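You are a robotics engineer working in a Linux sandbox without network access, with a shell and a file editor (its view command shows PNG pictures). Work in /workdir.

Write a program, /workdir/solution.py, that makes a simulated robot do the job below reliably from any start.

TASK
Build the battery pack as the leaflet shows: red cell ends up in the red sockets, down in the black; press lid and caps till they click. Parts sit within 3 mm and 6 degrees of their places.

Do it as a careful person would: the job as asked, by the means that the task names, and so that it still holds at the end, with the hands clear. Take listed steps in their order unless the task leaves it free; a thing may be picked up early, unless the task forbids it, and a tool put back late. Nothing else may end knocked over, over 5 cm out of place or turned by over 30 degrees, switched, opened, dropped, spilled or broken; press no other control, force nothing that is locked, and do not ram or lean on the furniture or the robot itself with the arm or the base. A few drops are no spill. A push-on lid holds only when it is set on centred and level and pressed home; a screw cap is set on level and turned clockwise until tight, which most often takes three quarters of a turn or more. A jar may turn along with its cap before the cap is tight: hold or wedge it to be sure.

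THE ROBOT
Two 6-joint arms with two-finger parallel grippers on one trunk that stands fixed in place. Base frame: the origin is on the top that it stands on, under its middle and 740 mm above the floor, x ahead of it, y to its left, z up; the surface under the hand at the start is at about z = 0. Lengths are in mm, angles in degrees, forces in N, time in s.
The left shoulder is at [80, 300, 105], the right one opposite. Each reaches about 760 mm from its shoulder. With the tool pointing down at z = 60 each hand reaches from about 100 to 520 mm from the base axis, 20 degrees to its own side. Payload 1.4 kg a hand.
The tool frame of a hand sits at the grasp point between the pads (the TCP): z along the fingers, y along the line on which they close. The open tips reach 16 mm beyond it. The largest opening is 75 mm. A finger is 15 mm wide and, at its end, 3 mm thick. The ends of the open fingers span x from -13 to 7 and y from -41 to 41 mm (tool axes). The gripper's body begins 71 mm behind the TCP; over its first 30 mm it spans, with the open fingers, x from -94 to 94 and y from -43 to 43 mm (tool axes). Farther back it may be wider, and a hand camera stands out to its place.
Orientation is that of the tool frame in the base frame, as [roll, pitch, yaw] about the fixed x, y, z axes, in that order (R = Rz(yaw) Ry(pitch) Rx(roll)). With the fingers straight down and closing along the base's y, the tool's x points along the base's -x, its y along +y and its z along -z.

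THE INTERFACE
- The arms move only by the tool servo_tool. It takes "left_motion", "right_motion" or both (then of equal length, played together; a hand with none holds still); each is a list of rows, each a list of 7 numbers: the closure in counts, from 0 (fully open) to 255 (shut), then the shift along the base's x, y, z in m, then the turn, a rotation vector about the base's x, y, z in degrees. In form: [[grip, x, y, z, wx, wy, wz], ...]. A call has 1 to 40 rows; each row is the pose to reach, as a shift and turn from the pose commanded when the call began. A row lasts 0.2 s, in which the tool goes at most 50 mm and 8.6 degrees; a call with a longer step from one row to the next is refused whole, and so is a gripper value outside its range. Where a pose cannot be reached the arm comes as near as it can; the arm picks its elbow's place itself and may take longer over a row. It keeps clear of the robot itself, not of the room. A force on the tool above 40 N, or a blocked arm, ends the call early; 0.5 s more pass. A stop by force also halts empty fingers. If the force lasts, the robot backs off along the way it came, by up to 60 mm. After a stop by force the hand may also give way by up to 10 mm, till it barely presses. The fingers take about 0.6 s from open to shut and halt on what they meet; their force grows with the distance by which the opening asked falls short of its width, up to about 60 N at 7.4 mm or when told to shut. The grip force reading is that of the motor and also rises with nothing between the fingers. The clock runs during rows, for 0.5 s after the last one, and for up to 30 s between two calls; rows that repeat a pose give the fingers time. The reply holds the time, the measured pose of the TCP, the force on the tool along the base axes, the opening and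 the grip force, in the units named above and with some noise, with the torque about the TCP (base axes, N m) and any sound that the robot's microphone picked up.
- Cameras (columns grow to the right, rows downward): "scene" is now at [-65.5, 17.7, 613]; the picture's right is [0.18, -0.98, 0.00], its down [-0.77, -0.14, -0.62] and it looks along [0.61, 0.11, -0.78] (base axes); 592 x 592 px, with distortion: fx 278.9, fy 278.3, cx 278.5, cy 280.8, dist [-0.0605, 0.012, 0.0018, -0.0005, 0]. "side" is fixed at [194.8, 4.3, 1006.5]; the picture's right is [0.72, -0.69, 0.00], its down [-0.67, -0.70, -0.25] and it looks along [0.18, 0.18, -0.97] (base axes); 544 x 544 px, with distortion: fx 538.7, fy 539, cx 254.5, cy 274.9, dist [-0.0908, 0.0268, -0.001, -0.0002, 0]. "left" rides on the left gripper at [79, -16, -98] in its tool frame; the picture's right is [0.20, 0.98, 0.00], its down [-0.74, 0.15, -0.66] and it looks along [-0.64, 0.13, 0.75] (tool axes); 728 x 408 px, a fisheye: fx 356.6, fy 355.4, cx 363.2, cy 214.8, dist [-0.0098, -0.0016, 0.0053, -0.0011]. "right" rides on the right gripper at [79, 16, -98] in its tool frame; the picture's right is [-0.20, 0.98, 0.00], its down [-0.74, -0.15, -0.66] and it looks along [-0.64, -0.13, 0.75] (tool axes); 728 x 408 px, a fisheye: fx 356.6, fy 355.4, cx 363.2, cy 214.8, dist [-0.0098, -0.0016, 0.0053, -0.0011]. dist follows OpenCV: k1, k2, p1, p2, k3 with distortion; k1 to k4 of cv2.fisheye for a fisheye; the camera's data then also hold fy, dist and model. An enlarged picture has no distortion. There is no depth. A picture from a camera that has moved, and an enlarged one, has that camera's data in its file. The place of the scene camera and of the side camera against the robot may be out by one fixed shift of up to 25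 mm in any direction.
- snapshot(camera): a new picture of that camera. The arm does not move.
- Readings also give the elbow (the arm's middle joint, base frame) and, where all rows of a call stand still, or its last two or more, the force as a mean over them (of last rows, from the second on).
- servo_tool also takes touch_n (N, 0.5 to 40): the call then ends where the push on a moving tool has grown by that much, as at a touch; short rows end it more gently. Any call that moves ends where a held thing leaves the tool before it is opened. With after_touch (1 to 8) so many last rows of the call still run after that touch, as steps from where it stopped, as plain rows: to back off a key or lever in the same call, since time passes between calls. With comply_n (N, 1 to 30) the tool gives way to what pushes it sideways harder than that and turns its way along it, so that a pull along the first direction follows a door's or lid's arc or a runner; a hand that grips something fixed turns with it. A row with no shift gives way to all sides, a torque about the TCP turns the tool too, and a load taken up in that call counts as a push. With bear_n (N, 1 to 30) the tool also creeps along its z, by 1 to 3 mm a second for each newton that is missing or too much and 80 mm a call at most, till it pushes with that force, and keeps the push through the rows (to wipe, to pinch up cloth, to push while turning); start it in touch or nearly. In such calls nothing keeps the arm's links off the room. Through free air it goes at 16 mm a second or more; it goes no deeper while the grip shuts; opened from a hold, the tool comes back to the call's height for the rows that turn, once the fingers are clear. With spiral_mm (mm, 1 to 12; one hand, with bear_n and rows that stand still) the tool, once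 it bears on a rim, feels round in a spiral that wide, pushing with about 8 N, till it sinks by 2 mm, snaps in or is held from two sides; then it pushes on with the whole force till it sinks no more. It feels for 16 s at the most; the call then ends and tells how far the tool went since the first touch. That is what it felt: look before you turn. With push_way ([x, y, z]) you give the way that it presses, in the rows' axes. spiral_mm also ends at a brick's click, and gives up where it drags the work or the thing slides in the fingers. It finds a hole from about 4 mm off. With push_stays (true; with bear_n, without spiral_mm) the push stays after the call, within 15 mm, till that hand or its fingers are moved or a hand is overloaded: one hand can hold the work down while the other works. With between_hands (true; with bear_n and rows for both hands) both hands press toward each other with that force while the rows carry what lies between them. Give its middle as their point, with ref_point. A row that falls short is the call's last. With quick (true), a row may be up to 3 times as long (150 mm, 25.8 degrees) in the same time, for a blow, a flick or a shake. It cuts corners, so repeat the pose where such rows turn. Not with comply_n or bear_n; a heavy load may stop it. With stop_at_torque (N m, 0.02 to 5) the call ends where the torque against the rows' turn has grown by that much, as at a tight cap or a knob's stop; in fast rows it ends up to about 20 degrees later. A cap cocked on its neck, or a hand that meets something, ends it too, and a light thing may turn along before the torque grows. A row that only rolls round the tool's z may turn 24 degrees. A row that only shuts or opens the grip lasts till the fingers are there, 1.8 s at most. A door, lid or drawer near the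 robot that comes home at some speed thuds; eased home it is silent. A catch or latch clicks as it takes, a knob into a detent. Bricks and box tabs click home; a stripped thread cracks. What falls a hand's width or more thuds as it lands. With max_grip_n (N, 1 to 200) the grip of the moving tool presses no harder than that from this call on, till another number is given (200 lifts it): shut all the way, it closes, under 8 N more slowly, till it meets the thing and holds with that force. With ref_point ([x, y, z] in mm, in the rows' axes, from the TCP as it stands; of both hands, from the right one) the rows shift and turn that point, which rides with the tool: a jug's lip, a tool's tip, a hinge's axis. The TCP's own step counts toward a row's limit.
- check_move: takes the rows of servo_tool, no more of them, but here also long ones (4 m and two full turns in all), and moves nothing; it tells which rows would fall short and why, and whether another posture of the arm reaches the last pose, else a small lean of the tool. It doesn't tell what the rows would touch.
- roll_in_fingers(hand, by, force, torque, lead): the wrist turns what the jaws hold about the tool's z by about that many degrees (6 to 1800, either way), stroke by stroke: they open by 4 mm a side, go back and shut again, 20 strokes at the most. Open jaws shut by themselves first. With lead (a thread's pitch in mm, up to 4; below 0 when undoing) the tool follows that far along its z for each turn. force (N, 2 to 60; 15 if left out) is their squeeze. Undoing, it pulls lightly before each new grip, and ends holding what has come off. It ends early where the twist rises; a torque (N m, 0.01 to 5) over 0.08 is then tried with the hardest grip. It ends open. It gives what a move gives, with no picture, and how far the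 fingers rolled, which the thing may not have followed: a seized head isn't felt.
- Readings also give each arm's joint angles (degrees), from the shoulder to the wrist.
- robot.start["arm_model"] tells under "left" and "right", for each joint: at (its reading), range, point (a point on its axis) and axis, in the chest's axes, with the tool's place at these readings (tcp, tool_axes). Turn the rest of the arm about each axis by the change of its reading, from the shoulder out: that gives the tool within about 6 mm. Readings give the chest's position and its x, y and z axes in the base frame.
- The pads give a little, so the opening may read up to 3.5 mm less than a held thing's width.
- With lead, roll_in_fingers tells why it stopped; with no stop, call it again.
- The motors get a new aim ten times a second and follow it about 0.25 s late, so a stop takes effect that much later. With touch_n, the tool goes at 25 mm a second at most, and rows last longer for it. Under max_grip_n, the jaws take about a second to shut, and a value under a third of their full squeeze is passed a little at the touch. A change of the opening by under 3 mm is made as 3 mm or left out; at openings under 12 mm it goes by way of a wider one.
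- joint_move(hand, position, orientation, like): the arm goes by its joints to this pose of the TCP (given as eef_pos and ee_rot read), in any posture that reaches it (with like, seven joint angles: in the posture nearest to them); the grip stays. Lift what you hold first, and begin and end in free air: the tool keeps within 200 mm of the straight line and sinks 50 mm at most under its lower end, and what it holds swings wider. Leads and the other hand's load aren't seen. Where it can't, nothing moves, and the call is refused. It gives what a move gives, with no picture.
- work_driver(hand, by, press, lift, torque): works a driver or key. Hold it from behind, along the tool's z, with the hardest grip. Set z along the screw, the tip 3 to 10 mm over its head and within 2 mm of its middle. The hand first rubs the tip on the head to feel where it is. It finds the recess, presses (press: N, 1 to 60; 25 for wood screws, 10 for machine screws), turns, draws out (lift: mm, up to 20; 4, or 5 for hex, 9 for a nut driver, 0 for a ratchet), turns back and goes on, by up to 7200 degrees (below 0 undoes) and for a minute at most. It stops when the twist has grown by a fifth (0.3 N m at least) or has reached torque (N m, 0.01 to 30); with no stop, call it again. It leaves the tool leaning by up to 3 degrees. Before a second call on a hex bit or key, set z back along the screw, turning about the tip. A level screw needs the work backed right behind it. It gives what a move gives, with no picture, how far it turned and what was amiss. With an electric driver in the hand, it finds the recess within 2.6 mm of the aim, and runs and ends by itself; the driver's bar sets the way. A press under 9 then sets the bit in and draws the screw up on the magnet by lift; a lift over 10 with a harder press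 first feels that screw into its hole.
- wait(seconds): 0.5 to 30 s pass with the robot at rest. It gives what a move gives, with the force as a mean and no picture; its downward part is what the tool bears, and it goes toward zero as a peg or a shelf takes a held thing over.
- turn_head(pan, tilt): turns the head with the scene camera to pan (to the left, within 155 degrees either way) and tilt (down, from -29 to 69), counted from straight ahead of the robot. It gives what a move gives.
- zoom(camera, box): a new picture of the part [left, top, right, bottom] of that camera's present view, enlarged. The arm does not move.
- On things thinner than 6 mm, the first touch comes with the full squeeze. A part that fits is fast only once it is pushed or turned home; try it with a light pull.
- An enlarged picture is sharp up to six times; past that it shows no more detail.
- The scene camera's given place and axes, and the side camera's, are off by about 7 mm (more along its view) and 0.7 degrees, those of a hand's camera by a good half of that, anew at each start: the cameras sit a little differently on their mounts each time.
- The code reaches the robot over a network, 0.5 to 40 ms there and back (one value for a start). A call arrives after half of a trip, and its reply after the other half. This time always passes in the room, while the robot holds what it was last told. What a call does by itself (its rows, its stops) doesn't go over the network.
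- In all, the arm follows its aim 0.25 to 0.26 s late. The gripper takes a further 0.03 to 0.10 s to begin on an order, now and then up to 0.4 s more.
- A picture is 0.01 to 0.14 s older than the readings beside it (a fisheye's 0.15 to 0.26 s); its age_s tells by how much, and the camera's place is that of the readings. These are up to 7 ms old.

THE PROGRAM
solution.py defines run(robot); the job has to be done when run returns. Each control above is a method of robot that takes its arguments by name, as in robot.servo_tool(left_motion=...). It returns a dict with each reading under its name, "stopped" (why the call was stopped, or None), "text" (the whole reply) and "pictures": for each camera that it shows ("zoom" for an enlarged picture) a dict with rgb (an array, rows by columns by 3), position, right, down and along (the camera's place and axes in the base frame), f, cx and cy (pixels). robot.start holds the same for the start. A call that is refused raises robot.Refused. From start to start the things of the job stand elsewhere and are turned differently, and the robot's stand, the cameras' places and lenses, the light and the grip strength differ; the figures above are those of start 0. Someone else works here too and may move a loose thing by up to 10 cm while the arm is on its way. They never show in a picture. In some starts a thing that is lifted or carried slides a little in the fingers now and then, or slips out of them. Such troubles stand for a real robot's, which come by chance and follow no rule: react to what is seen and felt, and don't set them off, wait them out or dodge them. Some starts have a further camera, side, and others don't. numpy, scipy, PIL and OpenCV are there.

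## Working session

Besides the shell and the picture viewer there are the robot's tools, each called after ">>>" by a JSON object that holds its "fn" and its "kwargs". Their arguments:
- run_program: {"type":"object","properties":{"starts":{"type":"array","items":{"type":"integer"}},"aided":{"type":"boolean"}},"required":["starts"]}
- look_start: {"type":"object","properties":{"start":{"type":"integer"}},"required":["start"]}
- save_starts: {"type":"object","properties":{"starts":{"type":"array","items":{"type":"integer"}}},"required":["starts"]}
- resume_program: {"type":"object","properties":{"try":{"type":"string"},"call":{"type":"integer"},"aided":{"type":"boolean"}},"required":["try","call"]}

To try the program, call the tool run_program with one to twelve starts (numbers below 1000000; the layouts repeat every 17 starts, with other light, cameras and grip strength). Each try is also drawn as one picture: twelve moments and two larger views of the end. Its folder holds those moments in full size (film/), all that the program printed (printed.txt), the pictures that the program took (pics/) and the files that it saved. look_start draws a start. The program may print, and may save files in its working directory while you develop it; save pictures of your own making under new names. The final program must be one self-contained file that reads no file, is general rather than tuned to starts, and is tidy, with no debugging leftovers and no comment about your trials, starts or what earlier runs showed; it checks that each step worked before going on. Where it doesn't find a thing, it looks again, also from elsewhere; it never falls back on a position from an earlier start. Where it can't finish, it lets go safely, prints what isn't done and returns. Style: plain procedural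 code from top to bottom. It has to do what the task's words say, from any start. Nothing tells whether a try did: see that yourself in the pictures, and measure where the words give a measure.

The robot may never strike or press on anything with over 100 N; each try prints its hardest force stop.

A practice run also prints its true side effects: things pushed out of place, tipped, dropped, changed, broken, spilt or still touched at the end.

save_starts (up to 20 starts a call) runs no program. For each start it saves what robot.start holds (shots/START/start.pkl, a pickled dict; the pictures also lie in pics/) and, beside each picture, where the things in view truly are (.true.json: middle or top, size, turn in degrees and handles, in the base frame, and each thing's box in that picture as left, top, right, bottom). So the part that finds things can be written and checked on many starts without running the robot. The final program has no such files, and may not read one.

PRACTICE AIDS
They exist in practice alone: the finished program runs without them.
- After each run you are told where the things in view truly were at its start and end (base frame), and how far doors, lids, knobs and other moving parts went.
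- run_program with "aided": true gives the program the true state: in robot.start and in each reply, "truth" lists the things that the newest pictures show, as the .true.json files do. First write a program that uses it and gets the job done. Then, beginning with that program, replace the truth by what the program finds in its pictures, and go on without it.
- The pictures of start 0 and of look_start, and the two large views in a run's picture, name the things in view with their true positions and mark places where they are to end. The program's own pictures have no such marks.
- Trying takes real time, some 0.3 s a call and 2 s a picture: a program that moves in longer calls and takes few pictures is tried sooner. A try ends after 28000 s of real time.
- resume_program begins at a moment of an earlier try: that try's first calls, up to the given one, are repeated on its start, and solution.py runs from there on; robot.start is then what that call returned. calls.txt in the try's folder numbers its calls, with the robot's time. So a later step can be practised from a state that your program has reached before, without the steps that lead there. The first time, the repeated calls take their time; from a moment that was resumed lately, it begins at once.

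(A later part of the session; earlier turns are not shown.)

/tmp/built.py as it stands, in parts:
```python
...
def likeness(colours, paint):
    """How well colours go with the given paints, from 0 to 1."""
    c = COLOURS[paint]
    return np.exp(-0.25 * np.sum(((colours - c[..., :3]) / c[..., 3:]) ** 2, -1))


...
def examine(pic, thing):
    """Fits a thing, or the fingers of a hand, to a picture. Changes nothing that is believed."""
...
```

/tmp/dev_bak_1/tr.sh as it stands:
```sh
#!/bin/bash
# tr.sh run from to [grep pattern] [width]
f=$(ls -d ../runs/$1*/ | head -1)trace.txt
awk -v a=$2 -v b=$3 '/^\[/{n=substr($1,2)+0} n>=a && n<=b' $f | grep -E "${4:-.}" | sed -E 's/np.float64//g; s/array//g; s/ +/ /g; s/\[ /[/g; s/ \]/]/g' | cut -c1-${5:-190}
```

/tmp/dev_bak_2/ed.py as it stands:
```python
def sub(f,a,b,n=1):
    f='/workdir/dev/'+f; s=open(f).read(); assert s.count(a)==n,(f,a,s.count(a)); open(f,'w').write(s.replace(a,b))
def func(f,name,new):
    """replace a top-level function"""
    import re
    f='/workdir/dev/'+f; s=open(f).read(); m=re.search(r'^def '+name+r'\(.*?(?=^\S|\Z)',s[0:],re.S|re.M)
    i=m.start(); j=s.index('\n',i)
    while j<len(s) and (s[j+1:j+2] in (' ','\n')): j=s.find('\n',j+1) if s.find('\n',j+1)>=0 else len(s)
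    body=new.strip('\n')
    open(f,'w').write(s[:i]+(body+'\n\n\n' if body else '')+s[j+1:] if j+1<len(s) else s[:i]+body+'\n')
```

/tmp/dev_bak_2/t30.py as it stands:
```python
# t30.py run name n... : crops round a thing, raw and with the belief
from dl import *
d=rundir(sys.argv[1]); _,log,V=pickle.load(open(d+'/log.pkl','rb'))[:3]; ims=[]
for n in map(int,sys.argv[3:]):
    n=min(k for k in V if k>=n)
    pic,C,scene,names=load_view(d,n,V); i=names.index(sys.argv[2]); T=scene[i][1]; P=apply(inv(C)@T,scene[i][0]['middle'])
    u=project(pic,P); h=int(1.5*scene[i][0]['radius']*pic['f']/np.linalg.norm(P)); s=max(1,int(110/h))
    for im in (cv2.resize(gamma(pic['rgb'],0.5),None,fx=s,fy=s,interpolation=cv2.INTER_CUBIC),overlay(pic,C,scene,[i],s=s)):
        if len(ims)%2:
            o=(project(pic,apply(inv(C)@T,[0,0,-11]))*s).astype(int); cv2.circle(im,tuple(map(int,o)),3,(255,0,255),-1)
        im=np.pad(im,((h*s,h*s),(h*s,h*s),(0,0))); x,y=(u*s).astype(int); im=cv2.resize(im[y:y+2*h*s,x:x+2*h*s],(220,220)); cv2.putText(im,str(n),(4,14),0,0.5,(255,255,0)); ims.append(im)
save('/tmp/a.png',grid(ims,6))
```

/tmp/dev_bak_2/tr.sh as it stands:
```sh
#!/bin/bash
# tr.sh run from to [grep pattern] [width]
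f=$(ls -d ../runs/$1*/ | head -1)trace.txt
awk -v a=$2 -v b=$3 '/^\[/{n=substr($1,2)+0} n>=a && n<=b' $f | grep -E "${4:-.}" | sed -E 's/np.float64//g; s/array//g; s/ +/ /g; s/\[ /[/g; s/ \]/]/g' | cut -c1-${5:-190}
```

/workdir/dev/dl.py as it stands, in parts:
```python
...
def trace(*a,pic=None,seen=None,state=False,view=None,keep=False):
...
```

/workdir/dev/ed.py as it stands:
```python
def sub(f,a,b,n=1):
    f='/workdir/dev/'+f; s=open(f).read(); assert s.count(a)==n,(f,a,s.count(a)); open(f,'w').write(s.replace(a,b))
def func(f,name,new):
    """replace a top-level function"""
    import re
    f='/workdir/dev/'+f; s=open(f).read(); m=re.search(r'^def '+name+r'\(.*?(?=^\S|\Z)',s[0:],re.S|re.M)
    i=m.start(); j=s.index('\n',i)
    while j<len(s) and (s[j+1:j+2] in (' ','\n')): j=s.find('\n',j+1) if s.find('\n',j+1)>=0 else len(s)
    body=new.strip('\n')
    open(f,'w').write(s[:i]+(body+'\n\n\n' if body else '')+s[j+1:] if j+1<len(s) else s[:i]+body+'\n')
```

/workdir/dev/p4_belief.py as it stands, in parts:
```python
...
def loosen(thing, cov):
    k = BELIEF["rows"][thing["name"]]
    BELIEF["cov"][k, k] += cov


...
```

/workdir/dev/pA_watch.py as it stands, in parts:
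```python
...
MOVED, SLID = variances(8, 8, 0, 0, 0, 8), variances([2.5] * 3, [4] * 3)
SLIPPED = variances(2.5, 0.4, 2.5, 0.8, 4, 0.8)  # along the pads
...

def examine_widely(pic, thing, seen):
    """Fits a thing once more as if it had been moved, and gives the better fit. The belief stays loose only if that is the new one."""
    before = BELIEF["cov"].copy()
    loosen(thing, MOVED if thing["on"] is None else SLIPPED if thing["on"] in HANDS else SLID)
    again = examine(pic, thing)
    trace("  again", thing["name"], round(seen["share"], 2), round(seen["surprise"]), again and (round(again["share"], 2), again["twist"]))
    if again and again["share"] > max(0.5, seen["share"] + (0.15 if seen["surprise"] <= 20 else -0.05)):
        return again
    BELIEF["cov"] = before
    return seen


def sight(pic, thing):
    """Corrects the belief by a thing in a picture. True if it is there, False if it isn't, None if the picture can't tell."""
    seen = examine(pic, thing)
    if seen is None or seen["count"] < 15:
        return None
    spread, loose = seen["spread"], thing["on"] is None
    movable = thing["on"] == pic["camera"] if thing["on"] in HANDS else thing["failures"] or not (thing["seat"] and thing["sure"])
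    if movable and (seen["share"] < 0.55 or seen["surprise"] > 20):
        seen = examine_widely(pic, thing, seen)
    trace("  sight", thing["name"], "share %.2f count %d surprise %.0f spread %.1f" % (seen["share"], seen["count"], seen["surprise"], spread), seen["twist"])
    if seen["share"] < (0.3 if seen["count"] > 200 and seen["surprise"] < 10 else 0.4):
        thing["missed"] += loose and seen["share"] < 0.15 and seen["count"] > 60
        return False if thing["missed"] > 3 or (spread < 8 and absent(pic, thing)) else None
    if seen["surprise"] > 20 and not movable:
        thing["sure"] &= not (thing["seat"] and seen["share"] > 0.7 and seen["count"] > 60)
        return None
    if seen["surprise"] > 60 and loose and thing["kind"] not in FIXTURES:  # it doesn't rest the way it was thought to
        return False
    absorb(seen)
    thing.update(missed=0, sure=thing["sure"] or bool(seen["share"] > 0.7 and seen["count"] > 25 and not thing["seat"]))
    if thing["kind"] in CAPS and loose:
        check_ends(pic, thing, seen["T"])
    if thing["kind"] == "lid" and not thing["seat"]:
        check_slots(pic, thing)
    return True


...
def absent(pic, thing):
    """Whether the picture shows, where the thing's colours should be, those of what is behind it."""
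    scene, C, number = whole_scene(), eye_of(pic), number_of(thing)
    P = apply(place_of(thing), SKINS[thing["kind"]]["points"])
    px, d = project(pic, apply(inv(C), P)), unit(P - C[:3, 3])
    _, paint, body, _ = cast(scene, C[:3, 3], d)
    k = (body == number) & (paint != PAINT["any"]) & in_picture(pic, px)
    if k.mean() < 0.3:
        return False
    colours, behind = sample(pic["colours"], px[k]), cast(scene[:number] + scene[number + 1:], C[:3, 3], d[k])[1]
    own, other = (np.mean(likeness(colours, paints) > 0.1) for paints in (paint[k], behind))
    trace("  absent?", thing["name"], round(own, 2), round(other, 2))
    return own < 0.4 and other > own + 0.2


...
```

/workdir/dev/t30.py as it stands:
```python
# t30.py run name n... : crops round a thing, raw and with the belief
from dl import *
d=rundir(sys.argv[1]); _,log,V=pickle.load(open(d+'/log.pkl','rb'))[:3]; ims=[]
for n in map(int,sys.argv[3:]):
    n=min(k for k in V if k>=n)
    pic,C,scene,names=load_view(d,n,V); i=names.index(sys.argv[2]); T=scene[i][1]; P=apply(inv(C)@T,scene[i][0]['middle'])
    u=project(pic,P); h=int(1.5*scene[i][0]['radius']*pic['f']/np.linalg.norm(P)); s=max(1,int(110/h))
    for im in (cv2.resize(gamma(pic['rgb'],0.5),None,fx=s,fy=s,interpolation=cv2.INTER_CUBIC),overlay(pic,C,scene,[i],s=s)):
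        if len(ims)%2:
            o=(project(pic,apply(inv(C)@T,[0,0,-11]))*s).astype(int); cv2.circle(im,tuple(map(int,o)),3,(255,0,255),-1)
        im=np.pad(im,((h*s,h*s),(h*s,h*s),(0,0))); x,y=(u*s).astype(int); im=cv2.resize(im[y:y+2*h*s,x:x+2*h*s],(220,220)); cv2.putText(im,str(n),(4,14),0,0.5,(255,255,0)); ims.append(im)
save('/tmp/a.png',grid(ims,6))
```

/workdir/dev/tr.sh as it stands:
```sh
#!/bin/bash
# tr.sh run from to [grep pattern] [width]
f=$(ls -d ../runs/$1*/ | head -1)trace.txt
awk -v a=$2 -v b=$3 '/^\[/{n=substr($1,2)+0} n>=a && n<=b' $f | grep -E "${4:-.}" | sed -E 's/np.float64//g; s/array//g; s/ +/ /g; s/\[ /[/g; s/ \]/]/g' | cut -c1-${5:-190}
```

```bash
cd /workdir/dev; ./tr.sh 028_start206 512 520 "route|MOVE|drive|not " 200; echo; ./tr.sh 028_start227 455 500 "MOVE|not |sight bridge 3|again bridge 3|absent\? bridge 3|TRUTH bridge 3|lower|picture|max_grip" 170; cat p7_room.py | sed -n 95,189p
```

```text
[512] drive left rows 6 off [0.41 -0.31 -0.09] [0.24 -0.14 0.28] F [-0.7 -2.8 -0.4] w 24.2 {'touch_n': 20.0} 
[513] drive left rows 8 off [0.32 -0.32 -0.13] [0.14 -0.54 0.58] F [-0.9 1.7 -0.2] w 13.0 {'max_grip_n': 30.0} 
[514] drive left rows 4 off [0. -0. 0.] [0.36 -1.8 0.01] F [-1.9 4.5 -1.] w 13.0 
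[514] MOVE left bridge 4 left [320.4 -134.88 12.1] -> bridge at (-17, 0) [354.1 250.14 63.06] tilt 30 30 grasp [-0. 4.99 31.88]
[514] route left attempts 399 faults 1068 ends [11.07 25.23]
[514] not ready high bridge 4
[515] drive left rows 4 off [0.01 -0.1 0.] [0.46 -1.9 0.11] F [-1.8 3.5 -0.6] w 13.0 
[515] MOVE left bridge 4 left [320.55 -134.98 12.22] -> bridge at (-17, 0) [354.1 250.14 63.06] tilt 31 30 grasp [-0. 4.99 31.88]
[515] route left attempts 399 faults 1074 ends [11.14 25.23]
[515] not ready high bridge 4
[516] drive left rows 4 off [0.01 -0.1 0.] [0.46 -1.9 0.11] F [-0.8 0.7 0.3] w 13.0 
[516] MOVE left bridge 4 left [320.55 -134.98 12.22] -> bridge at (-17, 0) [354.1 250.14 63.06] tilt 31 30 grasp [-0. 4.99 31.88]
[516] route left attempts 399 faults 1074 ends [11.14 25.23]
[516] not ready high bridge 4
[517] drive left rows 4 off [0.01 -0.1 0.] [0.46 -1.9 0.11] F [-0.9 2.1 0.1] w 13.0 
[517] MOVE left bridge 4 left [320.55 -134.98 12.22] -> None [375. 495. 0.] tilt 31 30 grasp [-0. 4.99 31.88]
[517] route left attempts 70 faults 43 ends [11.14 23.]

[460] picture left None [5.16 0.08 0.19]
[460] sight bridge 3 share 0.68 count 60 surprise 1 spread 1.5 [-0.11 1.33 -0.16 0.52 0.02 0.23]
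[461] picture scene [242.59 235.41 342.59 335.41] [4.84 0.1 0.22]
[461] sight bridge 3 share 0.55 count 117 surprise 2 spread 2.6 [-1.17 -0.51 1.88 -0.26 -0.26 -0.06]
[463] before lowering bridge 3 [0.22 0.3 0.27 0.38 0.24 0.24]
 TRUTH bridge 3 err [-1. 4.3 0.4] true [308.0, 22.0, 86.0] tilt 1 | bridge 4 err [0.1 -7.1 -0.8] true [685.0, -45.0, 12.0] tilt 0
[464] lower 3.0 left 8.0 [-0.2 0.8 5.8]
[465] lower -1.0 left 7.2 [-1.5 5.7 13.2]
[468] picture left None [5.16 0.08 0.19]
[468] sight bridge 3 share 0.68 count 60 surprise 1 spread 1.5 [-0.14 1.55 -0.06 0.29 0. 0.22]
[469] picture scene [242.65 234.97 342.65 334.97] [4.84 0.1 0.22]
[469] sight bridge 3 share 0.60 count 118 surprise 7 spread 2.6 [-1.09 -1.76 1.79 -0.25 -0.13 -0.23]
[473] before lowering bridge 3 [0.25 0.39 0.3 0.38 0.23 0.24]
 TRUTH bridge 3 err [-0.5 3.8 0.6] true [304.0, 19.0, 86.0] tilt 1 | bridge 4 err [0.1 -7.1 -0.9] true [685.0, -45.0, 12.0] tilt 0
[474] lower 3.0 left 9.9 [-1.3 0.9 7.9]
[477] picture left None [5.17 0.08 0.19]
[477] sight bridge 3 share 0.71 count 60 surprise 1 spread 1.5 [-0.11 1.56 -0.1 0.33 0.21 0.1]
[478] picture scene [242.54 235.23 342.54 335.23] [4.84 0.1 0.22]
[478] sight bridge 3 share 0.87 count 119 surprise 35 spread 2.6 [-0.83 -4.05 1.41 -0.9 -0.29 -0.73]
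[478] sight bridge 3 share 0.87 count 120 surprise 34 spread 2.6 [-0.83 -4.04 1.43 -0.9 -0.29 -0.73]
[481] before lowering bridge 3 [0.29 0.75 0.36 0.53 0.28 0.28]
 TRUTH bridge 3 err [-0.5 3.8 -0.1] true [307.0, 19.0, 86.0] tilt 1 | bridge 4 err [0.1 -7.1 -0.9] true [685.0, -45.0, 12.0] tilt 0
[482] lower 3.0 left 9.9 [-1.3 2.1 8.6]
[488] picture left None [5.16 0.08 0.19]
[488] sight bridge 3 share 0.58 count 59 surprise 2 spread 1.6 [-0.29 1.92 -0.09 0.66 0.01 0.13]
[489] picture scene [242.33 234.6 342.33 334.6] [4.84 0.1 0.22]
[489] sight bridge 3 share 0.87 count 122 surprise 39 spread 2.6 [-1.1 -4.88 1.92 -1.24 -0.22 -0.57]
[489] sight bridge 3 share 0.88 count 119 surprise 39 spread 2.6 [-1.04 -4.86 1.85 -1.24 -0.2 -0.57]
[493] before lowering bridge 3 [0.32 0.85 0.37 0.54 0.3 0.3]
 TRUTH bridge 3 err [-1.2 5.1 -0.1] true [304.0, 21.0, 87.0] tilt 2 | bridge 4 err [0.1 -7.1 -0.9] true [685.0, -45.0, 12.0] tilt 0
[494] lower 3.0 left 10.6 [-0.3 2.7 6.8]
[495] not placed bridge 3
 TRUTH bridge 3 err [-1.5 5.3 0.] true [306.0, 19.0, 87.0] tilt 2 | bridge 4 err [0.1 -7.1 -0.9] true [685.0, -45.0, 12.0] tilt 0
[497] MOVE left bridge 3 left [316.48 22.27 106.23] -> None [240. -180. 0.] tilt 49 50 grasp [1.17 24.67 17.23]
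[500] picture left None [5.16 0.08 0.19]
[500] sight bridge 3 share 0.68 count 49 surprise 1 spread 1.6 [-0.17 0.41 -0.16 0.46 0.4 0.26]

OWN_LINKS = [packed([(form, np.eye(4))]) for form in LINKS["left"][:2]]


def carried(T, points):
    return points[:, :3].astype(np.float32) @ T[:, :3, :3].transpose(0, 2, 1).astype(np.float32) + T[:, None, :3, 3].astype(np.float32)


def rough_errors(hand):
    e = ERROR[hand]
    return (shift(*FOOT[hand]) @ twist(e[:6]) @ shift(*-FOOT[hand]),
            e[6:12] + e[12:18] * joint_axes(hand, backward(hand, ARMS[hand]["read"])[0])[1])


def postures(hand, T):
    """Joint readings, near enough for planning, at which the tool is truly at T, and the room left in the joints."""
    foot, offsets = rough_errors(hand)
    return backward(hand, inv(foot) @ T, offsets)


def frames_at(hand, Q):
    foot, offsets = rough_errors(hand)
    return foot @ links(hand, Q + offsets)


def clearance(hand, Q, balls, solids, far=FAR):
    """For many postures: the least distance to anything, and the height of the hand's lowest point."""
    F = frames_at(hand, Q)
    points = np.concatenate([carried(F[:, i], b) for i, b in enumerate(ARM_BALLS + (balls,))], 1)
    radii = np.concatenate([b[:, 3] for b in ARM_BALLS + (balls,)]).astype(np.float32)
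    height = (points[..., 2] - radii).min(1)
    clear = np.minimum(distances(points, radii, solids, far), height)
    bulky = balls[balls[:, 3] > 8]
    for i, link in enumerate(OWN_LINKS):
        own = distances(carried(inv(F[:, i]) @ F[:, 3], bulky), bulky[:, 3], link, 12.0) - 4
        clear = np.minimum(clear, np.where(own < 8, own, far))
    return clear, height


def held_by(hand):
    return next((thing for thing in THINGS if thing["on"] == hand), None)


def loaded_balls(hand, opening):
    balls, thing = hand_balls(hand, opening), held_by(hand)
    if thing:
        points = np.vstack([SKINS[thing["kind"]]["points"][:70], SHAPES[thing["kind"]]["points"][::5]])
        balls = np.vstack([balls, np.c_[apply(thing["T"], points), np.ones(len(points))]])
    return balls


def resampled(way, count):
    lengths = np.r_[0, np.cumsum(np.abs(np.diff(way, axis=0) * [1, 1, 0.8, 0.5, 0.5, 0.3]).max(1) + 1e-6)]
    at = np.linspace(0, 1, count)
    at = 0.5 * at + 0.25 * (1 - np.cos(np.pi * at))
    return np.array([np.interp(at * lengths[-1], lengths, joint) for joint in way.T]).T, lengths[-1]


def route(hand, goal, opening):
    """Postures by way of which the arm gets to a posture: high over the work and well clear of all. None if there are none."""
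    rng, here = np.random.default_rng(0), backward(hand, ARMS[hand]["read"])[0]
    balls, solids = loaded_balls(hand, opening), obstacles(hand)
    end_clear, end_height = clearance(hand, np.array([here, goal]), balls, solids)
    ends = frames_at(hand, np.array([here, goal]))[:, 3]
    low, high = LIMITS[hand][0] + 4, LIMITS[hand][1] - 4
    low[2] = 30

    def price(way):
        Q, length = resampled(way, int(np.clip(resampled(way, 2)[1] / 2.5, 8, 45)))
        clear, height = clearance(hand, Q, balls, solids, 40.0)
        T = frames_at(hand, Q)[:, 3]
        away = np.array([np.linalg.norm(T[:, :2, 3] - E[:2, 3], axis=1) + angle(T[:, :3, 1], E[:3, 1]) for E in ends]).T
        must = np.minimum(12, (end_clear + 0.25 * away).min(1) - 1.5)
        near = np.maximum(np.minimum(40, (end_clear + 0.8 * away).min(1)) - clear, 0)
        low_down = np.maximum(np.minimum(110, (end_height + 1.2 * away).min(1)) - height, 0)
        faults = near.max() + near.mean() + 0.5 * low_down.max() + 1e3 * np.any(clear < must) + 20 * np.maximum(must - clear, 0).sum()
        return faults + 0.15 * length + 0.03 * np.maximum(height - 160, 0).max(), faults

    best = np.array([here, goal])
    cost, faults = price(best)
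    for attempt in range(400):
        if faults < (6 if attempt < 25 else 20 if attempt < 70 else 1e3):
            break
        if attempt % 2 and len(best) > 2:
            vias = best[1:-1] + rng.normal(size=(len(best) - 2, 6)) * rng.uniform(2, 10)
        else:
            lift = rng.normal([0, -18, 0, 0, 0, 0], np.array([3, 9, 12, 10, 6, 3]) * (1 + attempt / 60))
            share = np.array([[rng.uniform(0, 0.25)], [rng.uniform(0.75, 1)]])
            vias = here + share * (goal - here) + lift * rng.uniform(0.5, 1.2, (2, 1))
        way = np.vstack([here, np.clip(vias, low, high), goal])
        new_cost, new_faults = price(way)
        if new_cost < cost:
            best, cost, faults = way, new_cost, new_faults
    trace("route", hand, "attempts", attempt, "faults", round(float(faults)), "ends", end_clear)
    return best if faults < 1e3 else None
```

```bash
cd /workdir/dev; export OMP_NUM_THREADS=1; ./tr.sh 028_start227 425 461 "MOVE|not |sight bridge 3|again bridge 3|absent\? bridge 3|TRUTH bridge 3|lower|picture|max_grip|fingers|sight holder" 170;  python t30.py 028_start227 "bridge 3" 445 452 456 460 461 478 ; cat p4_belief.py
```

```text
[425] lower 3.0 left 8.3 [0.4 0.9 6.7]
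[426] lower -1.0 left 7.8 [-0.2 5.5 13.3]
[429] picture left None [5.15 0.08 0.19]
[429] fingers ('share 0.55 count 111 surprise 0', ([0.05, 0.03, -0.04, -0.04, -0.04, 0.02]))
[429] sight holder share 0.54 count 376 surprise 3 spread 0.8 [-0.1 -0.86 0.05 0.02 -0. -0.02]
[429] sight bridge 3 share 0.66 count 61 surprise 3 spread 1.5 [-0.23 2.41 -0.08 0.73 0.18 0.4]
[430] picture scene [242.53 235.1 342.53 335.1] [4.84 0.1 0.22]
[430] sight holder share 0.75 count 323 surprise 2 spread 0.8 [-0.43 -0.17 0.48 -0.01 0.01 0.01]
[430] sight bridge 3 share 0.89 count 122 surprise 29 spread 2.6 [-1.01 -3.7 1.58 -0.75 -0.4 -0.33]
[430] sight bridge 3 share 0.90 count 123 surprise 29 spread 2.6 [-1.02 -3.67 1.6 -0.75 -0.39 -0.33]
[432] before lowering bridge 3 [0.26 0.73 0.31 0.39 0.28 0.28]
 TRUTH bridge 3 err [-0.7 3.6 0.2] true [304.0, 21.0, 86.0] tilt 1 | bridge 4 err [0.1 -7.1 -0.8] true [685.0, -45.0, 12.0] tilt 0
[433] lower 3.0 left 10.0 [1.1 2.5 8.7]
[439] picture left None [5.15 0.08 0.19]
[439] fingers ('share 0.55 count 110 surprise 0', ([0.06, 0.04, -0.07, -0.04, -0.05, 0.03]))
[439] sight holder share 0.53 count 372 surprise 3 spread 0.8 [0.66 -0.45 -0.2 -0.02 -0.02 -0.02]
[439] sight bridge 3 share 0.69 count 59 surprise 1 spread 1.6 [-0.22 1.62 -0.04 0.45 0.13 0.23]
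[440] picture scene [242.46 235.41 342.46 335.41] [4.84 0.1 0.22]
[440] sight holder share 0.75 count 323 surprise 1 spread 0.8 [-0.38 -0.17 0.41 0. 0.01 0.02]
[440] sight bridge 3 share 0.53 count 118 surprise 1 spread 2.6 [-0.7 -0.36 1.26 -0.4 -0.18 0.07]
[444] before lowering bridge 3 [0.24 0.31 0.29 0.39 0.25 0.25]
 TRUTH bridge 3 err [-0.1 4.6 0.6] true [306.0, 21.0, 86.0] tilt 2 | bridge 4 err [0.1 -7.1 -0.8] true [685.0, -45.0, 12.0] tilt 0
[445] lower 3.0 left 10.1 [0. 3.9 8.7]
[451] picture left None [5.15 0.08 0.19]
[451] fingers ('share 0.59 count 111 surprise 0', ([0.1 , 0.03, -0.08, -0.05, -0.03, 0.03]))
[451] sight holder share 0.57 count 371 surprise 1 spread 0.8 [0.04 -0.4 -0.08 0.04 0.02 0.01]
[451] sight bridge 3 share 0.62 count 60 surprise 1 spread 1.5 [-0.18 1.25 -0.1 0.48 0.05 0.19]
[452] picture scene [242.97 234.75 342.97 334.75] [4.84 0.1 0.22]
[452] sight holder share 0.77 count 332 surprise 2 spread 0.8 [-0.4 -0.18 0.41 0. 0.02 0.01]
[452] sight bridge 3 share 0.58 count 114 surprise 2 spread 2.6 [-1.16 -0.66 1.96 -0.37 -0.29 -0.]
[453] before lowering bridge 3 [0.21 0.28 0.27 0.38 0.24 0.24]
 TRUTH bridge 3 err [-1. 4. 0.4] true [306.0, 19.0, 86.0] tilt 1 | bridge 4 err [0.1 -7.1 -0.8] true [685.0, -45.0, 12.0] tilt 0
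[454] lower 3.0 left 10.2 [0.1 2.4 8.6]
[460] picture left None [5.16 0.08 0.19]
[460] fingers ('share 0.58 count 112 surprise 0', ([0.11, 0.01, -0.07, -0.03, -0.02, 0.02]))
[460] sight holder share 0.51 count 370 surprise 3 spread 0.8 [0.73 -0.4 -0.18 0.03 -0.03 0.01]
[460] sight bridge 3 share 0.68 count 60 surprise 1 spread 1.5 [-0.11 1.33 -0.16 0.52 0.02 0.23]
[461] picture scene [242.59 235.41 342.59 335.41] [4.84 0.1 0.22]
[461] sight holder share 0.74 count 329 surprise 1 spread 0.8 [-0.37 -0.18 0.42 -0.01 0.01 0.01]
[461] sight bridge 3 share 0.55 count 117 surprise 2 spread 2.6 [-1.17 -0.51 1.88 -0.26 -0.26 -0.06]


# ---------------------------------------------------------------- what is believed, and how well
# One Kalman filter holds the errors of both arms, of the cameras and of the things' poses. An arm's errors are
# a twist of its foot, and for each joint an offset, a sag under load and a backlash, and a rest that drifts.

NOW = {}
THINGS, ASIDE = [], []
ERROR = {}
ARMS = {}
BELIEF = dict(cov=np.zeros((0, 0)), rows={})
DRIFT = np.array([0.7, 0.7, 0.7, 0.13, 0.13, 0.13])
ARM_SPREAD = np.r_[3, 3, 3, 0.5, 0.5, 0.5, [2.5] * 6, 0, 0.15, 0.25, 0.6, 0.6, 0, 0.15, 0.03, 0.03, 0.05, 0.08, 0.08, DRIFT]


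def variances(*spread):
    return np.diag(np.square(np.hstack(spread), dtype=float))


def enlist(name, cov):
    """Forgets how well the named errors were known, and starts them anew."""
    if name not in BELIEF["rows"]:
        n = len(BELIEF["cov"])
        BELIEF["rows"][name], BELIEF["cov"] = slice(n, n + len(cov)), np.pad(BELIEF["cov"], (0, len(cov)))
    k, P = BELIEF["rows"][name], BELIEF["cov"]
    P[k], P[:, k] = 0, 0
    P[k, k] = cov


def loosen(thing, cov):
    k = BELIEF["rows"][thing["name"]]
    BELIEF["cov"][k, k] += cov


def begin(start):
    NOW.update(start, fitting=None, setbacks=0)
    ERROR["scene"] = np.zeros(9)
    enlist("scene", variances([10] * 3, 5, 5, 8, [0.6] * 3))
    for hand in HANDS:
        tool = pose_of(hand, start)
        ERROR[hand], ERROR[hand + " camera"] = np.zeros(30), np.zeros(6)
        enlist(hand, variances(ARM_SPREAD))
        enlist(hand + " camera", variances([3.2] * 3, [0.35] * 3))
        ARMS[hand] = dict(read=tool, aim=tool, lash=np.zeros(6), grip=0.0, mount=inv(tool) @ camera_pose(start["pictures"][hand]))


def note_pose(hand, read):
    """Takes a new reading of the tool's pose. The farther the arm went, the less is known of its drift."""
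    distance, degrees = gap(ARMS[hand]["read"], read)
    keep = np.exp(-distance / 300 - degrees / 60)
    k, P = np.arange(BELIEF["rows"][hand].stop - 6, BELIEF["rows"][hand].stop), BELIEF["cov"]
    P[k] *= keep
    P[:, k] *= keep
    P[k, k] += (1 - keep ** 2) * DRIFT ** 2
    ERROR[hand][24:] *= keep
    ARMS[hand]["read"] = read


def lever(F):
    """Turns a small twist about frame F into the same twist about the base frame."""
    R = F[:3, :3]
    return np.block([[R, np.radians(np.cross(F[:3, 3], R.T).T)], [np.zeros((3, 3)), R]])


def joint_axes(hand, q):
    """Twist of each joint about the base frame, and the torque of the arm's weight on it."""
    F = links(hand, q)
    P, wrist = F[:, :3, 3], apply(F[3], -TCP_AT)
    axes = np.array([EZ, F[0, :3, 1], F[0, :3, 1], F[0, :3, 1], F[2, :3, 0], F[3, :3, 2]])
    points = np.array([FOOT[hand], P[0], P[1], P[2], wrist, wrist])
    weights = np.array([(P[0] + P[1]) / 2, (P[1] + P[2]) / 2, P[2], apply(F[3], [-44, 0, -130])])
    carried = np.array([0.012, 0.010, 0.004, 0.009]) * (np.arange(4) >= np.array([0, 0, 1, 3, 3, 3])[:, None])
    moment = carried @ weights - carried.sum(1)[:, None] * points
    return np.vstack([np.radians(np.cross(points, axes)).T, axes.T]), np.sum(np.cross(moment, -EZ) * axes, 1)


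def true_links(hand, read=None):
    """Where the links truly are when the tool's pose reads so."""
    e, read = ERROR[hand], ARMS[hand]["read"] if read is None else read
    q = backward(hand, read)[0]
    F = links(hand, q + e[6:12] + e[12:18] * joint_axes(hand, q)[1] + e[18:24] * ARMS[hand]["lash"])
    F[3] = F[3] @ twist(e[24:])
    return shift(*FOOT[hand]) @ twist(e[:6]) @ shift(*-FOOT[hand]) @ F


def tool_of(hand):
    return true_links(hand)[3]


def reading_for(hand, T):
    """What the tool's pose has to read for the tool to be truly at T."""
    read = T @ inv(tool_of(hand)) @ ARMS[hand]["read"]
    for _ in range(4):
        read = T @ inv(true_links(hand, read)[3]) @ read
    return read


def frame_of(carrier):
    if carrier is None:
        return np.eye(4)
    return tool_of(carrier) if carrier in HANDS else place_of(named(carrier))


def place_of(thing):
    return frame_of(thing["on"]) @ thing["T"]


def named(name):
    return next((thing for thing in THINGS if thing["name"] == name), None)


def eye_of(pic):
    if pic["camera"] in HANDS:
        hand = pic["camera"]
        return tool_of(hand) @ ARMS[hand]["mount"] @ twist(ERROR[hand + " camera"])
    return shift(*ERROR["scene"][:3]) @ camera_pose(pic) @ twist(ERROR["scene"][3:])


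def slopes(name):
    """How the pose of a tool or a thing changes, as a twist about the base frame, with all the errors."""
    H = np.zeros((6, len(BELIEF["cov"])))
    if name in HANDS:
        J, torque = joint_axes(name, backward(name, ARMS[name]["read"])[0])
        H[:, BELIEF["rows"][name]] = np.hstack([lever(shift(*FOOT[name])), J, J * torque, J * ARMS[name]["lash"],
                                                lever(tool_of(name))])
    elif name is not None:
        thing = named(name)
        H = slopes(thing["on"])
        H[:, BELIEF["rows"][name]] = lever(frame_of(thing["on"]) @ shift(*thing["T"][:3, 3]))
    return H


def eye_slopes(pic):
    camera = pic["camera"]
    H = slopes(camera if camera in HANDS else None)
    if camera in HANDS:
        H[:, BELIEF["rows"][camera + " camera"]] = lever(eye_of(pic))
    else:
        H[:, BELIEF["rows"]["scene"]] = np.hstack([np.eye(6, 3), lever(eye_of(pic))])
    return H


def nudged(T, e):
    return pose(twist(e)[:3, :3] @ T[:3, :3], T[:3, 3] + e[:3])


def correct(H, info, pull):
    """Takes in a measurement of H times the errors, given by its information matrix and vector."""
    P = BELIEF["cov"]
    gain = P @ H.T @ np.linalg.inv(np.eye(len(H)) + info @ H @ P @ H.T)
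    step = gain @ pull
    P = P - gain @ info @ H @ P
    BELIEF["cov"] = (P + P.T) / 2
    for name in ERROR:
        ERROR[name] += step[BELIEF["rows"][name]]
    for thing in THINGS:
        e, axis = step[BELIEF["rows"][thing["name"]]], thing["T"][:3, 2] * (thing["kind"] in ROUND)
        thing["T"] = nudged(thing["T"], np.r_[e[:3], e[3:] - axis * (axis @ e[3:])])


def hand_over(thing, carrier):
    """From now on the thing rides on a hand, on another thing or (None) on the bench."""
    T, before = place_of(thing), slopes(thing["name"])
    thing["on"], thing["T"] = carrier, inv(frame_of(carrier)) @ T
    A = np.eye(len(BELIEF["cov"]))
    A[BELIEF["rows"][thing["name"]]] = inv(lever(frame_of(carrier) @ shift(*thing["T"][:3, 3]))) @ (before - slopes(carrier))
    BELIEF["cov"] = A @ BELIEF["cov"] @ A.T


def add_thing(kind, T, cov):
    names = [kind] + ["%s %d" % (kind, n) for n in range(2, 40)]
    name = next(name for name in names if all(t["name"] != name for t in THINGS + ASIDE))
    thing = dict(name=name, kind=kind, T=T, on=None, seat=None, sure=True, clicked=False, sense=0.0, failures=0, missed=0)
    THINGS.append(thing)
    enlist(thing["name"], cov)
    return thing
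```

View /tmp/a.png

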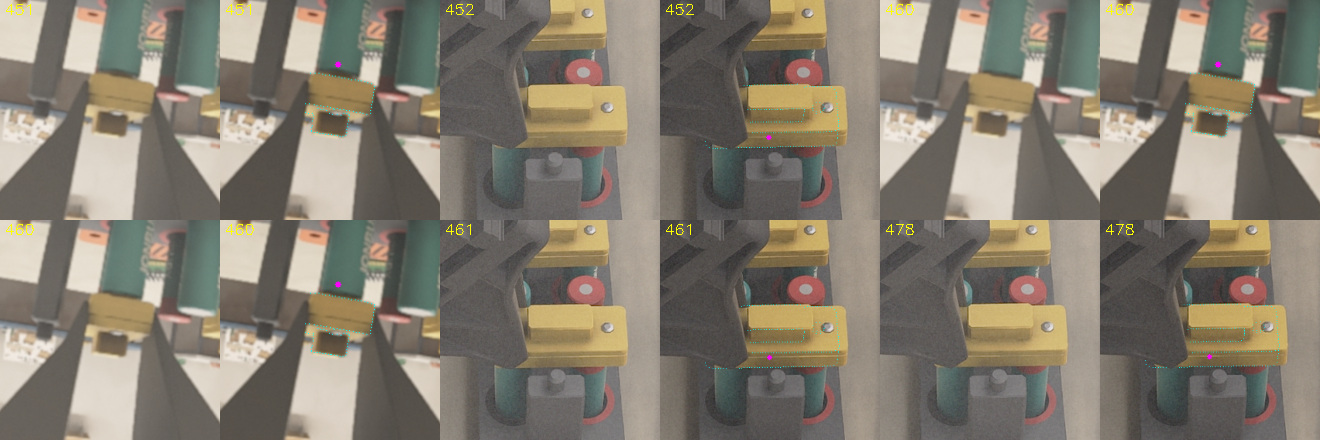

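```bash
cd /workdir/dev; ./tr.sh 028_start227 385 426 "MOVE|not |sight bridge 3|again bridge 3|absent\? bridge 3|TRUTH bridge 3|lower|max_grip|sight holder" 170; cat p5_look.py
```

```text
[386] sight bridge 3 share 0.68 count 68 surprise 1 spread 1.2 [0.12 -0.92 0.01 0.17 -0.09 0.13]
[388] sight bridge 3 share 0.56 count 63 surprise 2 spread 1.1 [-0.31 0.57 0.48 0.03 0.03 0.16]
 TRUTH bridge 3 err [3.7 -5.9 -0.9] true [691.0, 184.0, 12.0] tilt 0
[391] drive left rows 8 off [-0.2 -0.48 0.11] [1.93 -0.11 0.72] F [3.3 -1.4 1.3] w 25.2 {'max_grip_n': 30.0} 
[392] MOVE left bridge 3 left [707.53 172.45 9.46] -> bridge at (-51, 0) [318.18 19.4 63.24] tilt 48 49 grasp [0. 27.52 18.13]
[395] sight holder share 0.61 count 377 surprise 2 spread 1.5 [0.52 0.65 -0.35 0.14 0.07 -0.06]
[395] sight bridge 3 share 0.73 count 60 surprise 5 spread 1.1 [-0.64 1.57 0.26 0.85 -0.06 0.34]
[400] sight holder share 0.54 count 373 surprise 4 spread 0.9 [-0.16 -0.7 0.24 0.04 -0.1 -0.12]
[400] sight bridge 3 share 0.67 count 61 surprise 5 spread 1.0 [-0.51 1.78 0.09 0.12 0.22 0.48]
[405] sight holder share 0.55 count 364 surprise 3 spread 0.6 [0.22 -0.63 -0.36 0.02 -0.01 -0.04]
[405] sight bridge 3 share 0.74 count 60 surprise 2 spread 1.0 [-0.31 1.26 0.09 0.24 -0.08 0.39]
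[406] sight holder share 0.75 count 338 surprise 1 spread 0.8 [-0.49 -0.08 0.53 -0. 0.02 -0.01]
[406] sight bridge 3 share 0.57 count 119 surprise 2 spread 2.5 [-1.07 -0.28 1.2 -0.2 -0.38 0.13]
[407] before lowering bridge 3 [0.19 0.28 0.22 0.26 0.22 0.19]
 TRUTH bridge 3 err [-0.8 3.3 0.] true [306.0, 22.0, 86.0] tilt 1
[408] lower 3.0 left 7.4 [-0.9 2.6 7.5]
[409] lower -1.0 left 6.7 [-0.8 7.1 15.6]
[412] sight holder share 0.51 count 373 surprise 5 spread 0.7 [-0.27 -0.97 -0.07 0.03 -0.05 -0.1]
[412] sight bridge 3 share 0.68 count 60 surprise 3 spread 1.5 [-0.35 1.89 0.34 -0.05 -0.04 0.57]
[413] sight holder share 0.73 count 329 surprise 1 spread 0.8 [-0.48 -0.13 0.52 -0. 0.02 0.01]
[413] sight bridge 3 share 0.90 count 119 surprise 29 spread 2.6 [-0.69 -3.63 1.12 -0.82 -0.3 -0.31]
[413] sight bridge 3 share 0.89 count 118 surprise 28 spread 2.6 [-0.75 -3.58 1.23 -0.83 -0.3 -0.32]
[417] before lowering bridge 3 [0.29 0.72 0.37 0.51 0.27 0.26]
 TRUTH bridge 3 err [-0.6 4.3 -0.2] true [306.0, 21.0, 86.0] tilt 1
[418] lower 3.0 left 9.9 [-0.1 2.6 9.9]
[421] sight holder share 0.53 count 364 surprise 2 spread 0.8 [0.05 -0.29 -0.52 0.01 0.04 -0.07]
[421] sight bridge 3 share 0.61 count 59 surprise 2 spread 1.6 [-0.27 1.75 -0.09 0.67 0.01 0.32]
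[422] sight holder share 0.77 count 333 surprise 1 spread 0.8 [-0.46 -0.14 0.48 -0. 0.02 0.]
[422] sight bridge 3 share 0.59 count 116 surprise 7 spread 2.6 [-0.89 -2.25 1.32 -0.6 -0.17 -0.19]
[424] before lowering bridge 3 [0.26 0.46 0.3 0.4 0.24 0.26]
 TRUTH bridge 3 err [0.6 4.1 0.3] true [306.0, 21.0, 86.0] tilt 1
[425] lower 3.0 left 8.3 [0.4 0.9 6.7]
[426] lower -1.0 left 7.8 [-0.2 5.5 13.3]


# ---------------------------------------------------------------- looking at known things

CAPS = ("red_cap", "black_cap")
ROUND = ("cell",) + CAPS
FINGERS = {}


def fingers_of(hand):
    opening = round(2 * max(NOW[hand + "_grip_width"], 0)) / 2
    if opening not in FINGERS:
        FINGERS[opening] = fingers_shape(opening)
    return FINGERS[opening]


def whole_scene():
    """The things in their order, then both hands' fingers, then the rest of the robot."""
    frames = {hand: true_links(hand) for hand in HANDS}
    carriers = {None: np.eye(4), **{hand: frames[hand][3] for hand in HANDS}}
    carriers.update({t["name"]: t["T"] for t in THINGS if t["on"] is None})
    return ([(SHAPES[t["kind"]], carriers[t["on"]] @ t["T"]) for t in THINGS]
            + [(fingers_of(hand), frames[hand][3]) for hand in HANDS]
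            + [part for hand in HANDS for part in zip(LINKS[hand], frames[hand])] + [(STANDS, np.eye(4))])


def number_of(thing):
    return [t["name"] for t in THINGS].index(thing["name"])


def roughness(pic, C, F, radius):
    """Covariance of what a fit gets wrong however many edges it finds, about frame F."""
    sight = (F[:3, 3] - C[:3, 3]) @ F[:3, :3]
    blur = 0.1 + 0.25 * np.linalg.norm(sight) / pic["f"]
    R = variances([blur] * 3, [np.degrees(0.7 * blur / radius)] * 3)
    R[:3, :3] += np.outer(sight, sight) * (0.7 * blur / radius) ** 2
    return R


def examine(pic, thing):
    """Fits a thing, or the fingers of a hand, to a picture. Changes nothing that is believed."""
    scene, C = whole_scene(), eye_of(pic)
    name = thing if thing in HANDS else thing["name"]
    number = len(THINGS) + HANDS.index(name) if name in HANDS else number_of(thing)
    form, T = scene[number]
    F = T if name in HANDS else T @ shift(*form["middle"])
    H = inv(lever(F)) @ (slopes(name) - eye_slopes(pic))
    free = np.diag([1, 1, 1, 1, 1, float(name in HANDS or thing["kind"] not in ROUND)])
    rough = roughness(pic, C, F, form["radius"])
    expected = free @ (H @ BELIEF["cov"] @ H.T + rough) @ free
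    cov = 2 * expected
    J = pixel_slopes(pic, C, F, apply(T, form["points"][::7]))
    riders = [i for i, other in enumerate(THINGS) if other["on"] == name and name not in HANDS]
    seen = fit(pic, C, scene, [number] + riders, F, cov, search=np.einsum("nij,jk,nik->n", J, cov, J).mean() > 2.5 ** 2)
    if seen is None:
        return None
    info, pull = free @ seen["info"] @ free, free @ (seen["info"] @ seen["twist"] + seen["pull"])
    soften = np.linalg.inv(np.eye(6) + info @ rough)
    shrink = np.linalg.inv(np.eye(6) + info @ expected)
    v = seen["twist"]
    seen.update(H=H, F=F, T=seen["move"] @ T, info=soften @ info, pull=soften @ pull, surprise=v @ shrink @ info @ v,
                spread=np.sqrt(np.trace(expected[:3, :3])))
    return seen


def absorb(seen):
    weight = min(1.0, 12 / max(seen["surprise"], 1e-6))
    correct(seen["H"], weight * seen["info"], weight * seen["pull"])
```

```bash
cd /workdir/dev; export OMP_NUM_THREADS=1; cp -r /workdir/dev /tmp/dev_bak_3 2>/dev/null; python - <<'E'
from ed import *
func('pA_watch.py','examine_widely','''def examine_widely(pic, thing, seen, least):
    """Fits a thing once more as if it had been moved, and gives the better fit.
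    The belief stays loose only if that is the new one, which takes at least such a share of its edges."""
    before = BELIEF["cov"].copy()
    loosen(thing, MOVED if thing["on"] is None else SLIPPED if thing["on"] in HANDS else SLID)
    again = examine(pic, thing)
    trace("  again", thing["name"], round(seen["share"], 2), round(seen["surprise"]), again and (round(again["share"], 2), again["twist"]))
    if again and again["share"] > max(least, seen["share"] + (0.15 if seen["surprise"] <= 20 else -0.05)):
        return again
    BELIEF["cov"] = before
    return seen
''')
sub('pA_watch.py','''    spread, loose = seen["spread"], thing["on"] is None
    movable = thing["on"] == pic["camera"] if thing["on"] in HANDS else thing["failures"] or not (thing["seat"] and thing["sure"])
    if movable and (seen["share"] < 0.55 or seen["surprise"] > 20):
        seen = examine_widely(pic, thing, seen)
''','''    spread, loose, held = seen["spread"], thing["on"] is None, thing["on"] in HANDS
    movable = thing["on"] == pic["camera"] if held else thing["failures"] or not (thing["seat"] and thing["sure"])
    if movable and (seen["share"] < 0.55 or seen["surprise"] > 20):
        seen = examine_widely(pic, thing, seen, 0.5)
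    elif held and not movable and seen["count"] > 60 and (seen["share"] < 0.7 or seen["surprise"] > 20):
        seen = examine_widely(pic, thing, seen, 0.8)
''')
sub('pA_watch.py','''        return False if thing["missed"] > 3 or (spread < 8 and absent(pic, thing)) else None
''','''        judged = spread < 8 and not (held and seen["share"] > 0.25)
        return False if thing["missed"] > 3 or (judged and absent(pic, thing)) else None
''')
sub('pA_watch.py','''    own, other = (np.mean(likeness(colours, paints) > 0.1) for paints in (paint[k], behind))
''','''    own = np.mean(likeness(colours, paint[k]) > 0.1)
    other = np.mean((likeness(colours, behind) > 0.1) & (behind != PAINT["any"]))
''')
E
cat res.sh; cat dl.py | head -120; ls ../runs | tail -12
```

```text
#!/bin/bash
# [X=exp.py] res.sh [run call] : write the dev solution.py
R=",None"; if [ -n "$1" ]; then R=",('$1',$2)"; fi
if [ -n "$X" ]; then R="$R,'$X'"; fi
cat > /workdir/solution.py <<E
import sys; sys.path.insert(0,'/workdir/dev')
import dl
def run(robot): dl.dev_run(robot$R)
E
# development helpers
import json,glob,pickle,sys,os
sys.path.insert(0,'/workdir/dev'); sys.path.insert(0,'/workdir')
from p0_base import *
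for _f in sorted(glob.glob("/workdir/dev/p[1-9A-Z]_*.py")): exec(compile(open(_f).read(),_f,"exec"))
from truthlib import truth,start
np.set_printoptions(precision=2,suppress=True,linewidth=170)
def untwist(T):
    return np.r_[T[:3, 3], rotvec(T)]
def yaw_of(T):
    return np.degrees(np.arctan2(T[1, 0], T[0, 0]))
def joints_of(hand, reading):
    q, s = reading[hand + "_joint angles"], SIGN[hand]
    return np.array([s * q[0], q[1], q[3], q[4], s * (q[5] - 90), s * q[6]])
def doubt(a, b, F):
    """Covariance of the pose of a against b, as a twist about frame F."""
    H = inv(lever(F)) @ (slopes(a) - slopes(b))
    return H @ BELIEF["cov"] @ H.T
def loadpic(f):
    f=f.replace('.png','').replace('.json','')
    p=json.load(open(f+'.json')); p={k:(np.array(v) if isinstance(v,list) else v) for k,v in p.items()}
    p['rgb']=cv2.imread(f+'.png')[:,:,::-1].copy(); return p
def rectify(pic,CT,xr,yr,z,s):
    xs=np.arange(xr[0],xr[1],1/s); ys=np.arange(yr[1],yr[0],-1/s)
    X,Y=np.meshgrid(xs,ys); P=np.stack([X,Y,np.full_like(X,z)],-1)
    uv=project(pic,apply(CT,P)).astype(np.float32)
    return cv2.remap(pic['rgb'],uv[...,0],uv[...,1],cv2.INTER_CUBIC)
def save(f,im): cv2.imwrite(f,np.ascontiguousarray(im[:,:,::-1]))
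def grid(ims,n):
    h=max(i.shape[0] for i in ims); w=max(i.shape[1] for i in ims)
    ims=[np.pad(i,((0,h-i.shape[0]),(0,w-i.shape[1]),(0,0))) for i in ims]
    while len(ims)%n: ims.append(np.zeros_like(ims[0]))
    return np.vstack([np.hstack(ims[i:i+n]) for i in range(0,len(ims),n)])
def gamma(im,g=0.6): return (255*(im/255.)**g).astype(np.uint8)
def tool(az,tilt,roll,p):
    # tool pointing down, leaned by tilt toward azimuth az, rolled
    return shift(*p)@turn(EZ,az)@turn(EY,180-tilt)@turn(EZ,roll)
def rows_to(A,B,grip,n=None,step=25,rs=6,hold=0):
    d,a=gap(A,B); n=n or max(1,int(np.ceil(max(d/step,a/rs))))
    out=[]
    for i in range(1,n+1):
        T=blend(A,B,i/n); out.append([grip,*((T[:3,3]-A[:3,3])/1000),*rotvec(T[:3,:3]@A[:3,:3].T)])
    return [[float(v) for v in r] for r in out+[out[-1]]*hold]

def overlay(pic,C,scene,movers,res=None,s=1,im=None):
    if im is None:
        im=gamma(pic['rgb']); im=cv2.resize(im,None,fx=s,fy=s,interpolation=cv2.INTER_CUBIC) if s!=1 else im.copy()
    if res is None:
        e=visible_edges(pic,C,scene,movers,2000)
        if e is None: return im
        px=e['px']; col=[(0,255,255)]*len(px)
    else:
        px=project(pic,apply(inv(C)@res['move'],res['edges']['P0'])) if 'P0' in res['edges'] else res['edges']['px']
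        col=[(0,255,0) if f>0.3 else (255,0,255) for f in res['found']]
    for u,c in zip(px,col):
        x,y=np.round((u+0.5)*s-0.5).astype(int); im[max(y,0):y+1+(s>1),max(x,0):x+1+(s>1)]=c
    return im
from scipy.spatial import cKDTree
def shapefit(build,par,views,free,iters=4,cov=np.diag([3,3,3,2,2,2.])**2,reach=(5,4,3,2.5,2.5,2.5),sig=3.0):
    """views: dicts with pic, C, T, others (list), arg (passed to build)"""
    par=dict(par); p0=dict(par)
    for it in range(iters):
        cache={}
        Hs=np.eye(len(free))/sig**2; g=np.array([p0[k]-par[k] for k in free])/sig**2; sh=[];rms=[]
        for v in views:
            a=v.get('arg')
            if a not in cache:
                S=build(par,a); D=[]
                for k in free:
                    S2=build({**par,k:par[k]+0.02},a)
                    key=lambda e:np.c_[e[:,:3],np.abs(e[:,3:6]),e[:,6:9]+e[:,9:12]]
                    j=cKDTree(key(S2['edges'])).query(key(S['edges']))[1]
                    d=(S2['edges'][j,:3]-S['edges'][:,:3]); d-=S['edges'][:,3:6]*np.sum(d*S['edges'][:,3:6],1)[:,None]
                    d[np.linalg.norm(d,axis=1)>0.1]=0
                    D.append(d/0.02)
                cache[a]=(S,np.stack(D,-1),cKDTree(S['edges'][:,:3]))
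            S,D,tree=cache[a]; pic,C=v['pic'],v['C']; cv=v.get('cov',cov)
            v.setdefault('T0',v['T'])
            r=fit(pic,C,[(S,v['T'])]+v.get('others',[]),[0],v['T'],cv,search=it==0)
            if r is None: continue
            v['T']=T=r['move']@v['T']; v['res']=r
            e=visible_edges(pic,C,[(S,T)]+v.get('others',[]),[0],900)
            if e is None or r['share']<0.3: continue
            off,tr,unk=find_edges(pic,e,e['px'],reach[it])
            J=pixel_slopes(pic,C,T,e['P']); A=np.einsum('ni,nij->nj',e['n'],J)
            B=np.einsum('nj,njk->nk',A[:,:3],D[tree.query(apply(inv(T),e['P']))[1]])
            w=tr*np.where(unk,0.4,1)/(1+(off/(0.6*reach[it]))**2)**2*0.5
            K=np.linalg.inv(cv); AA=A.T@(A*w[:,None])+K; AB=A.T@(B*w[:,None]); ga=A.T@(w*off)-K@untwist(inv(v['T0'])@T)
            Hs+=B.T@(B*w[:,None])-AB.T@np.linalg.solve(AA,AB); g+=B.T@(w*off)-AB.T@np.linalg.solve(AA,ga)
            sh.append(r['share']); rms.append(np.sqrt(np.sum(w*off**2)/w.sum()))
        d=np.linalg.solve(Hs,g)
        for k,x in zip(free,d): par[k]+=x
        print(it,len(sh),'share',np.round(np.mean(sh),3),'rms',np.round(np.mean(rms),3))
    print({k:f'{par[k]:.2f}±{s:.2f}' for k,s in zip(free,np.sqrt(np.diag(np.linalg.inv(Hs))))})
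    return par
def bench(s):
    cs=[t for t in truth(s%17) if t['name']=='pack cell' and t['tilt']==180]
    c=np.mean([t['centre'] for t in cs],0); return flat(c[0],c[1],cs[0]['yaw'])
KIND={'cell holder':'holder','pack cell':'cell','contact bridge':'bridge','balancer board':'board','pack lid':'lid','red terminal cap':'red_cap'}
def true_pose(t):
    k=KIND[t['name']]; c=np.array(t['centre'],float); R=turn(EZ,t['yaw'])
    if k=='cell': return k,shift(c[0],c[1],c[2]-0.5)@R@turn(EX,t['tilt'])
    if k in('holder','bridge','lid'): return k,shift(c[0],c[1],t['foot_top_z'][0])@R
    if k=='board': return k,shift(*c)@R@turn(EY,90)@shift(0,0,-28)
    return k,shift(*c)@R@turn(EX,90)
def reset():
    THINGS.clear(); ERROR.clear(); NOW.clear(); BELIEF.update(cov=np.zeros((0,0)),rows={})
def survey_log(s):
    L=pickle.load(open(glob.glob(f'/workdir/runs/0[01][019]_start{s}/log.pkl')[0],'rb'))
    for p in [L['wide']]+L['tiles']+L['near']: p['camera']='scene'
    return L
def load_cal(s):
    c=pickle.load(open('/workdir/dev/cal17.pkl','rb'))[s]
    reset(); L=survey_log(s); begin(L['start']); ERROR['scene']=c['err']
    for k,T in c['things']: add_thing(k,T,variances(.3,.3,.15,.15,.15,.3))
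    b=bench(s); add_thing('rack',b,variances(1,1,.15,.15,.15,1))
    for p in [L['wide']]+L['tiles']+L['near']: develop(p,c['white'])
    return L
def best_pic(pics,P):
    return min(pics,key=lambda p:np.linalg.norm(project(p,apply(inv(eye_of(p)),P))-296))
027_start208
027_start209
027_start210
027_start211
028_start204
028_start206
028_start210
028_start212
028_start221
028_start227
028_start238
028_start244
```

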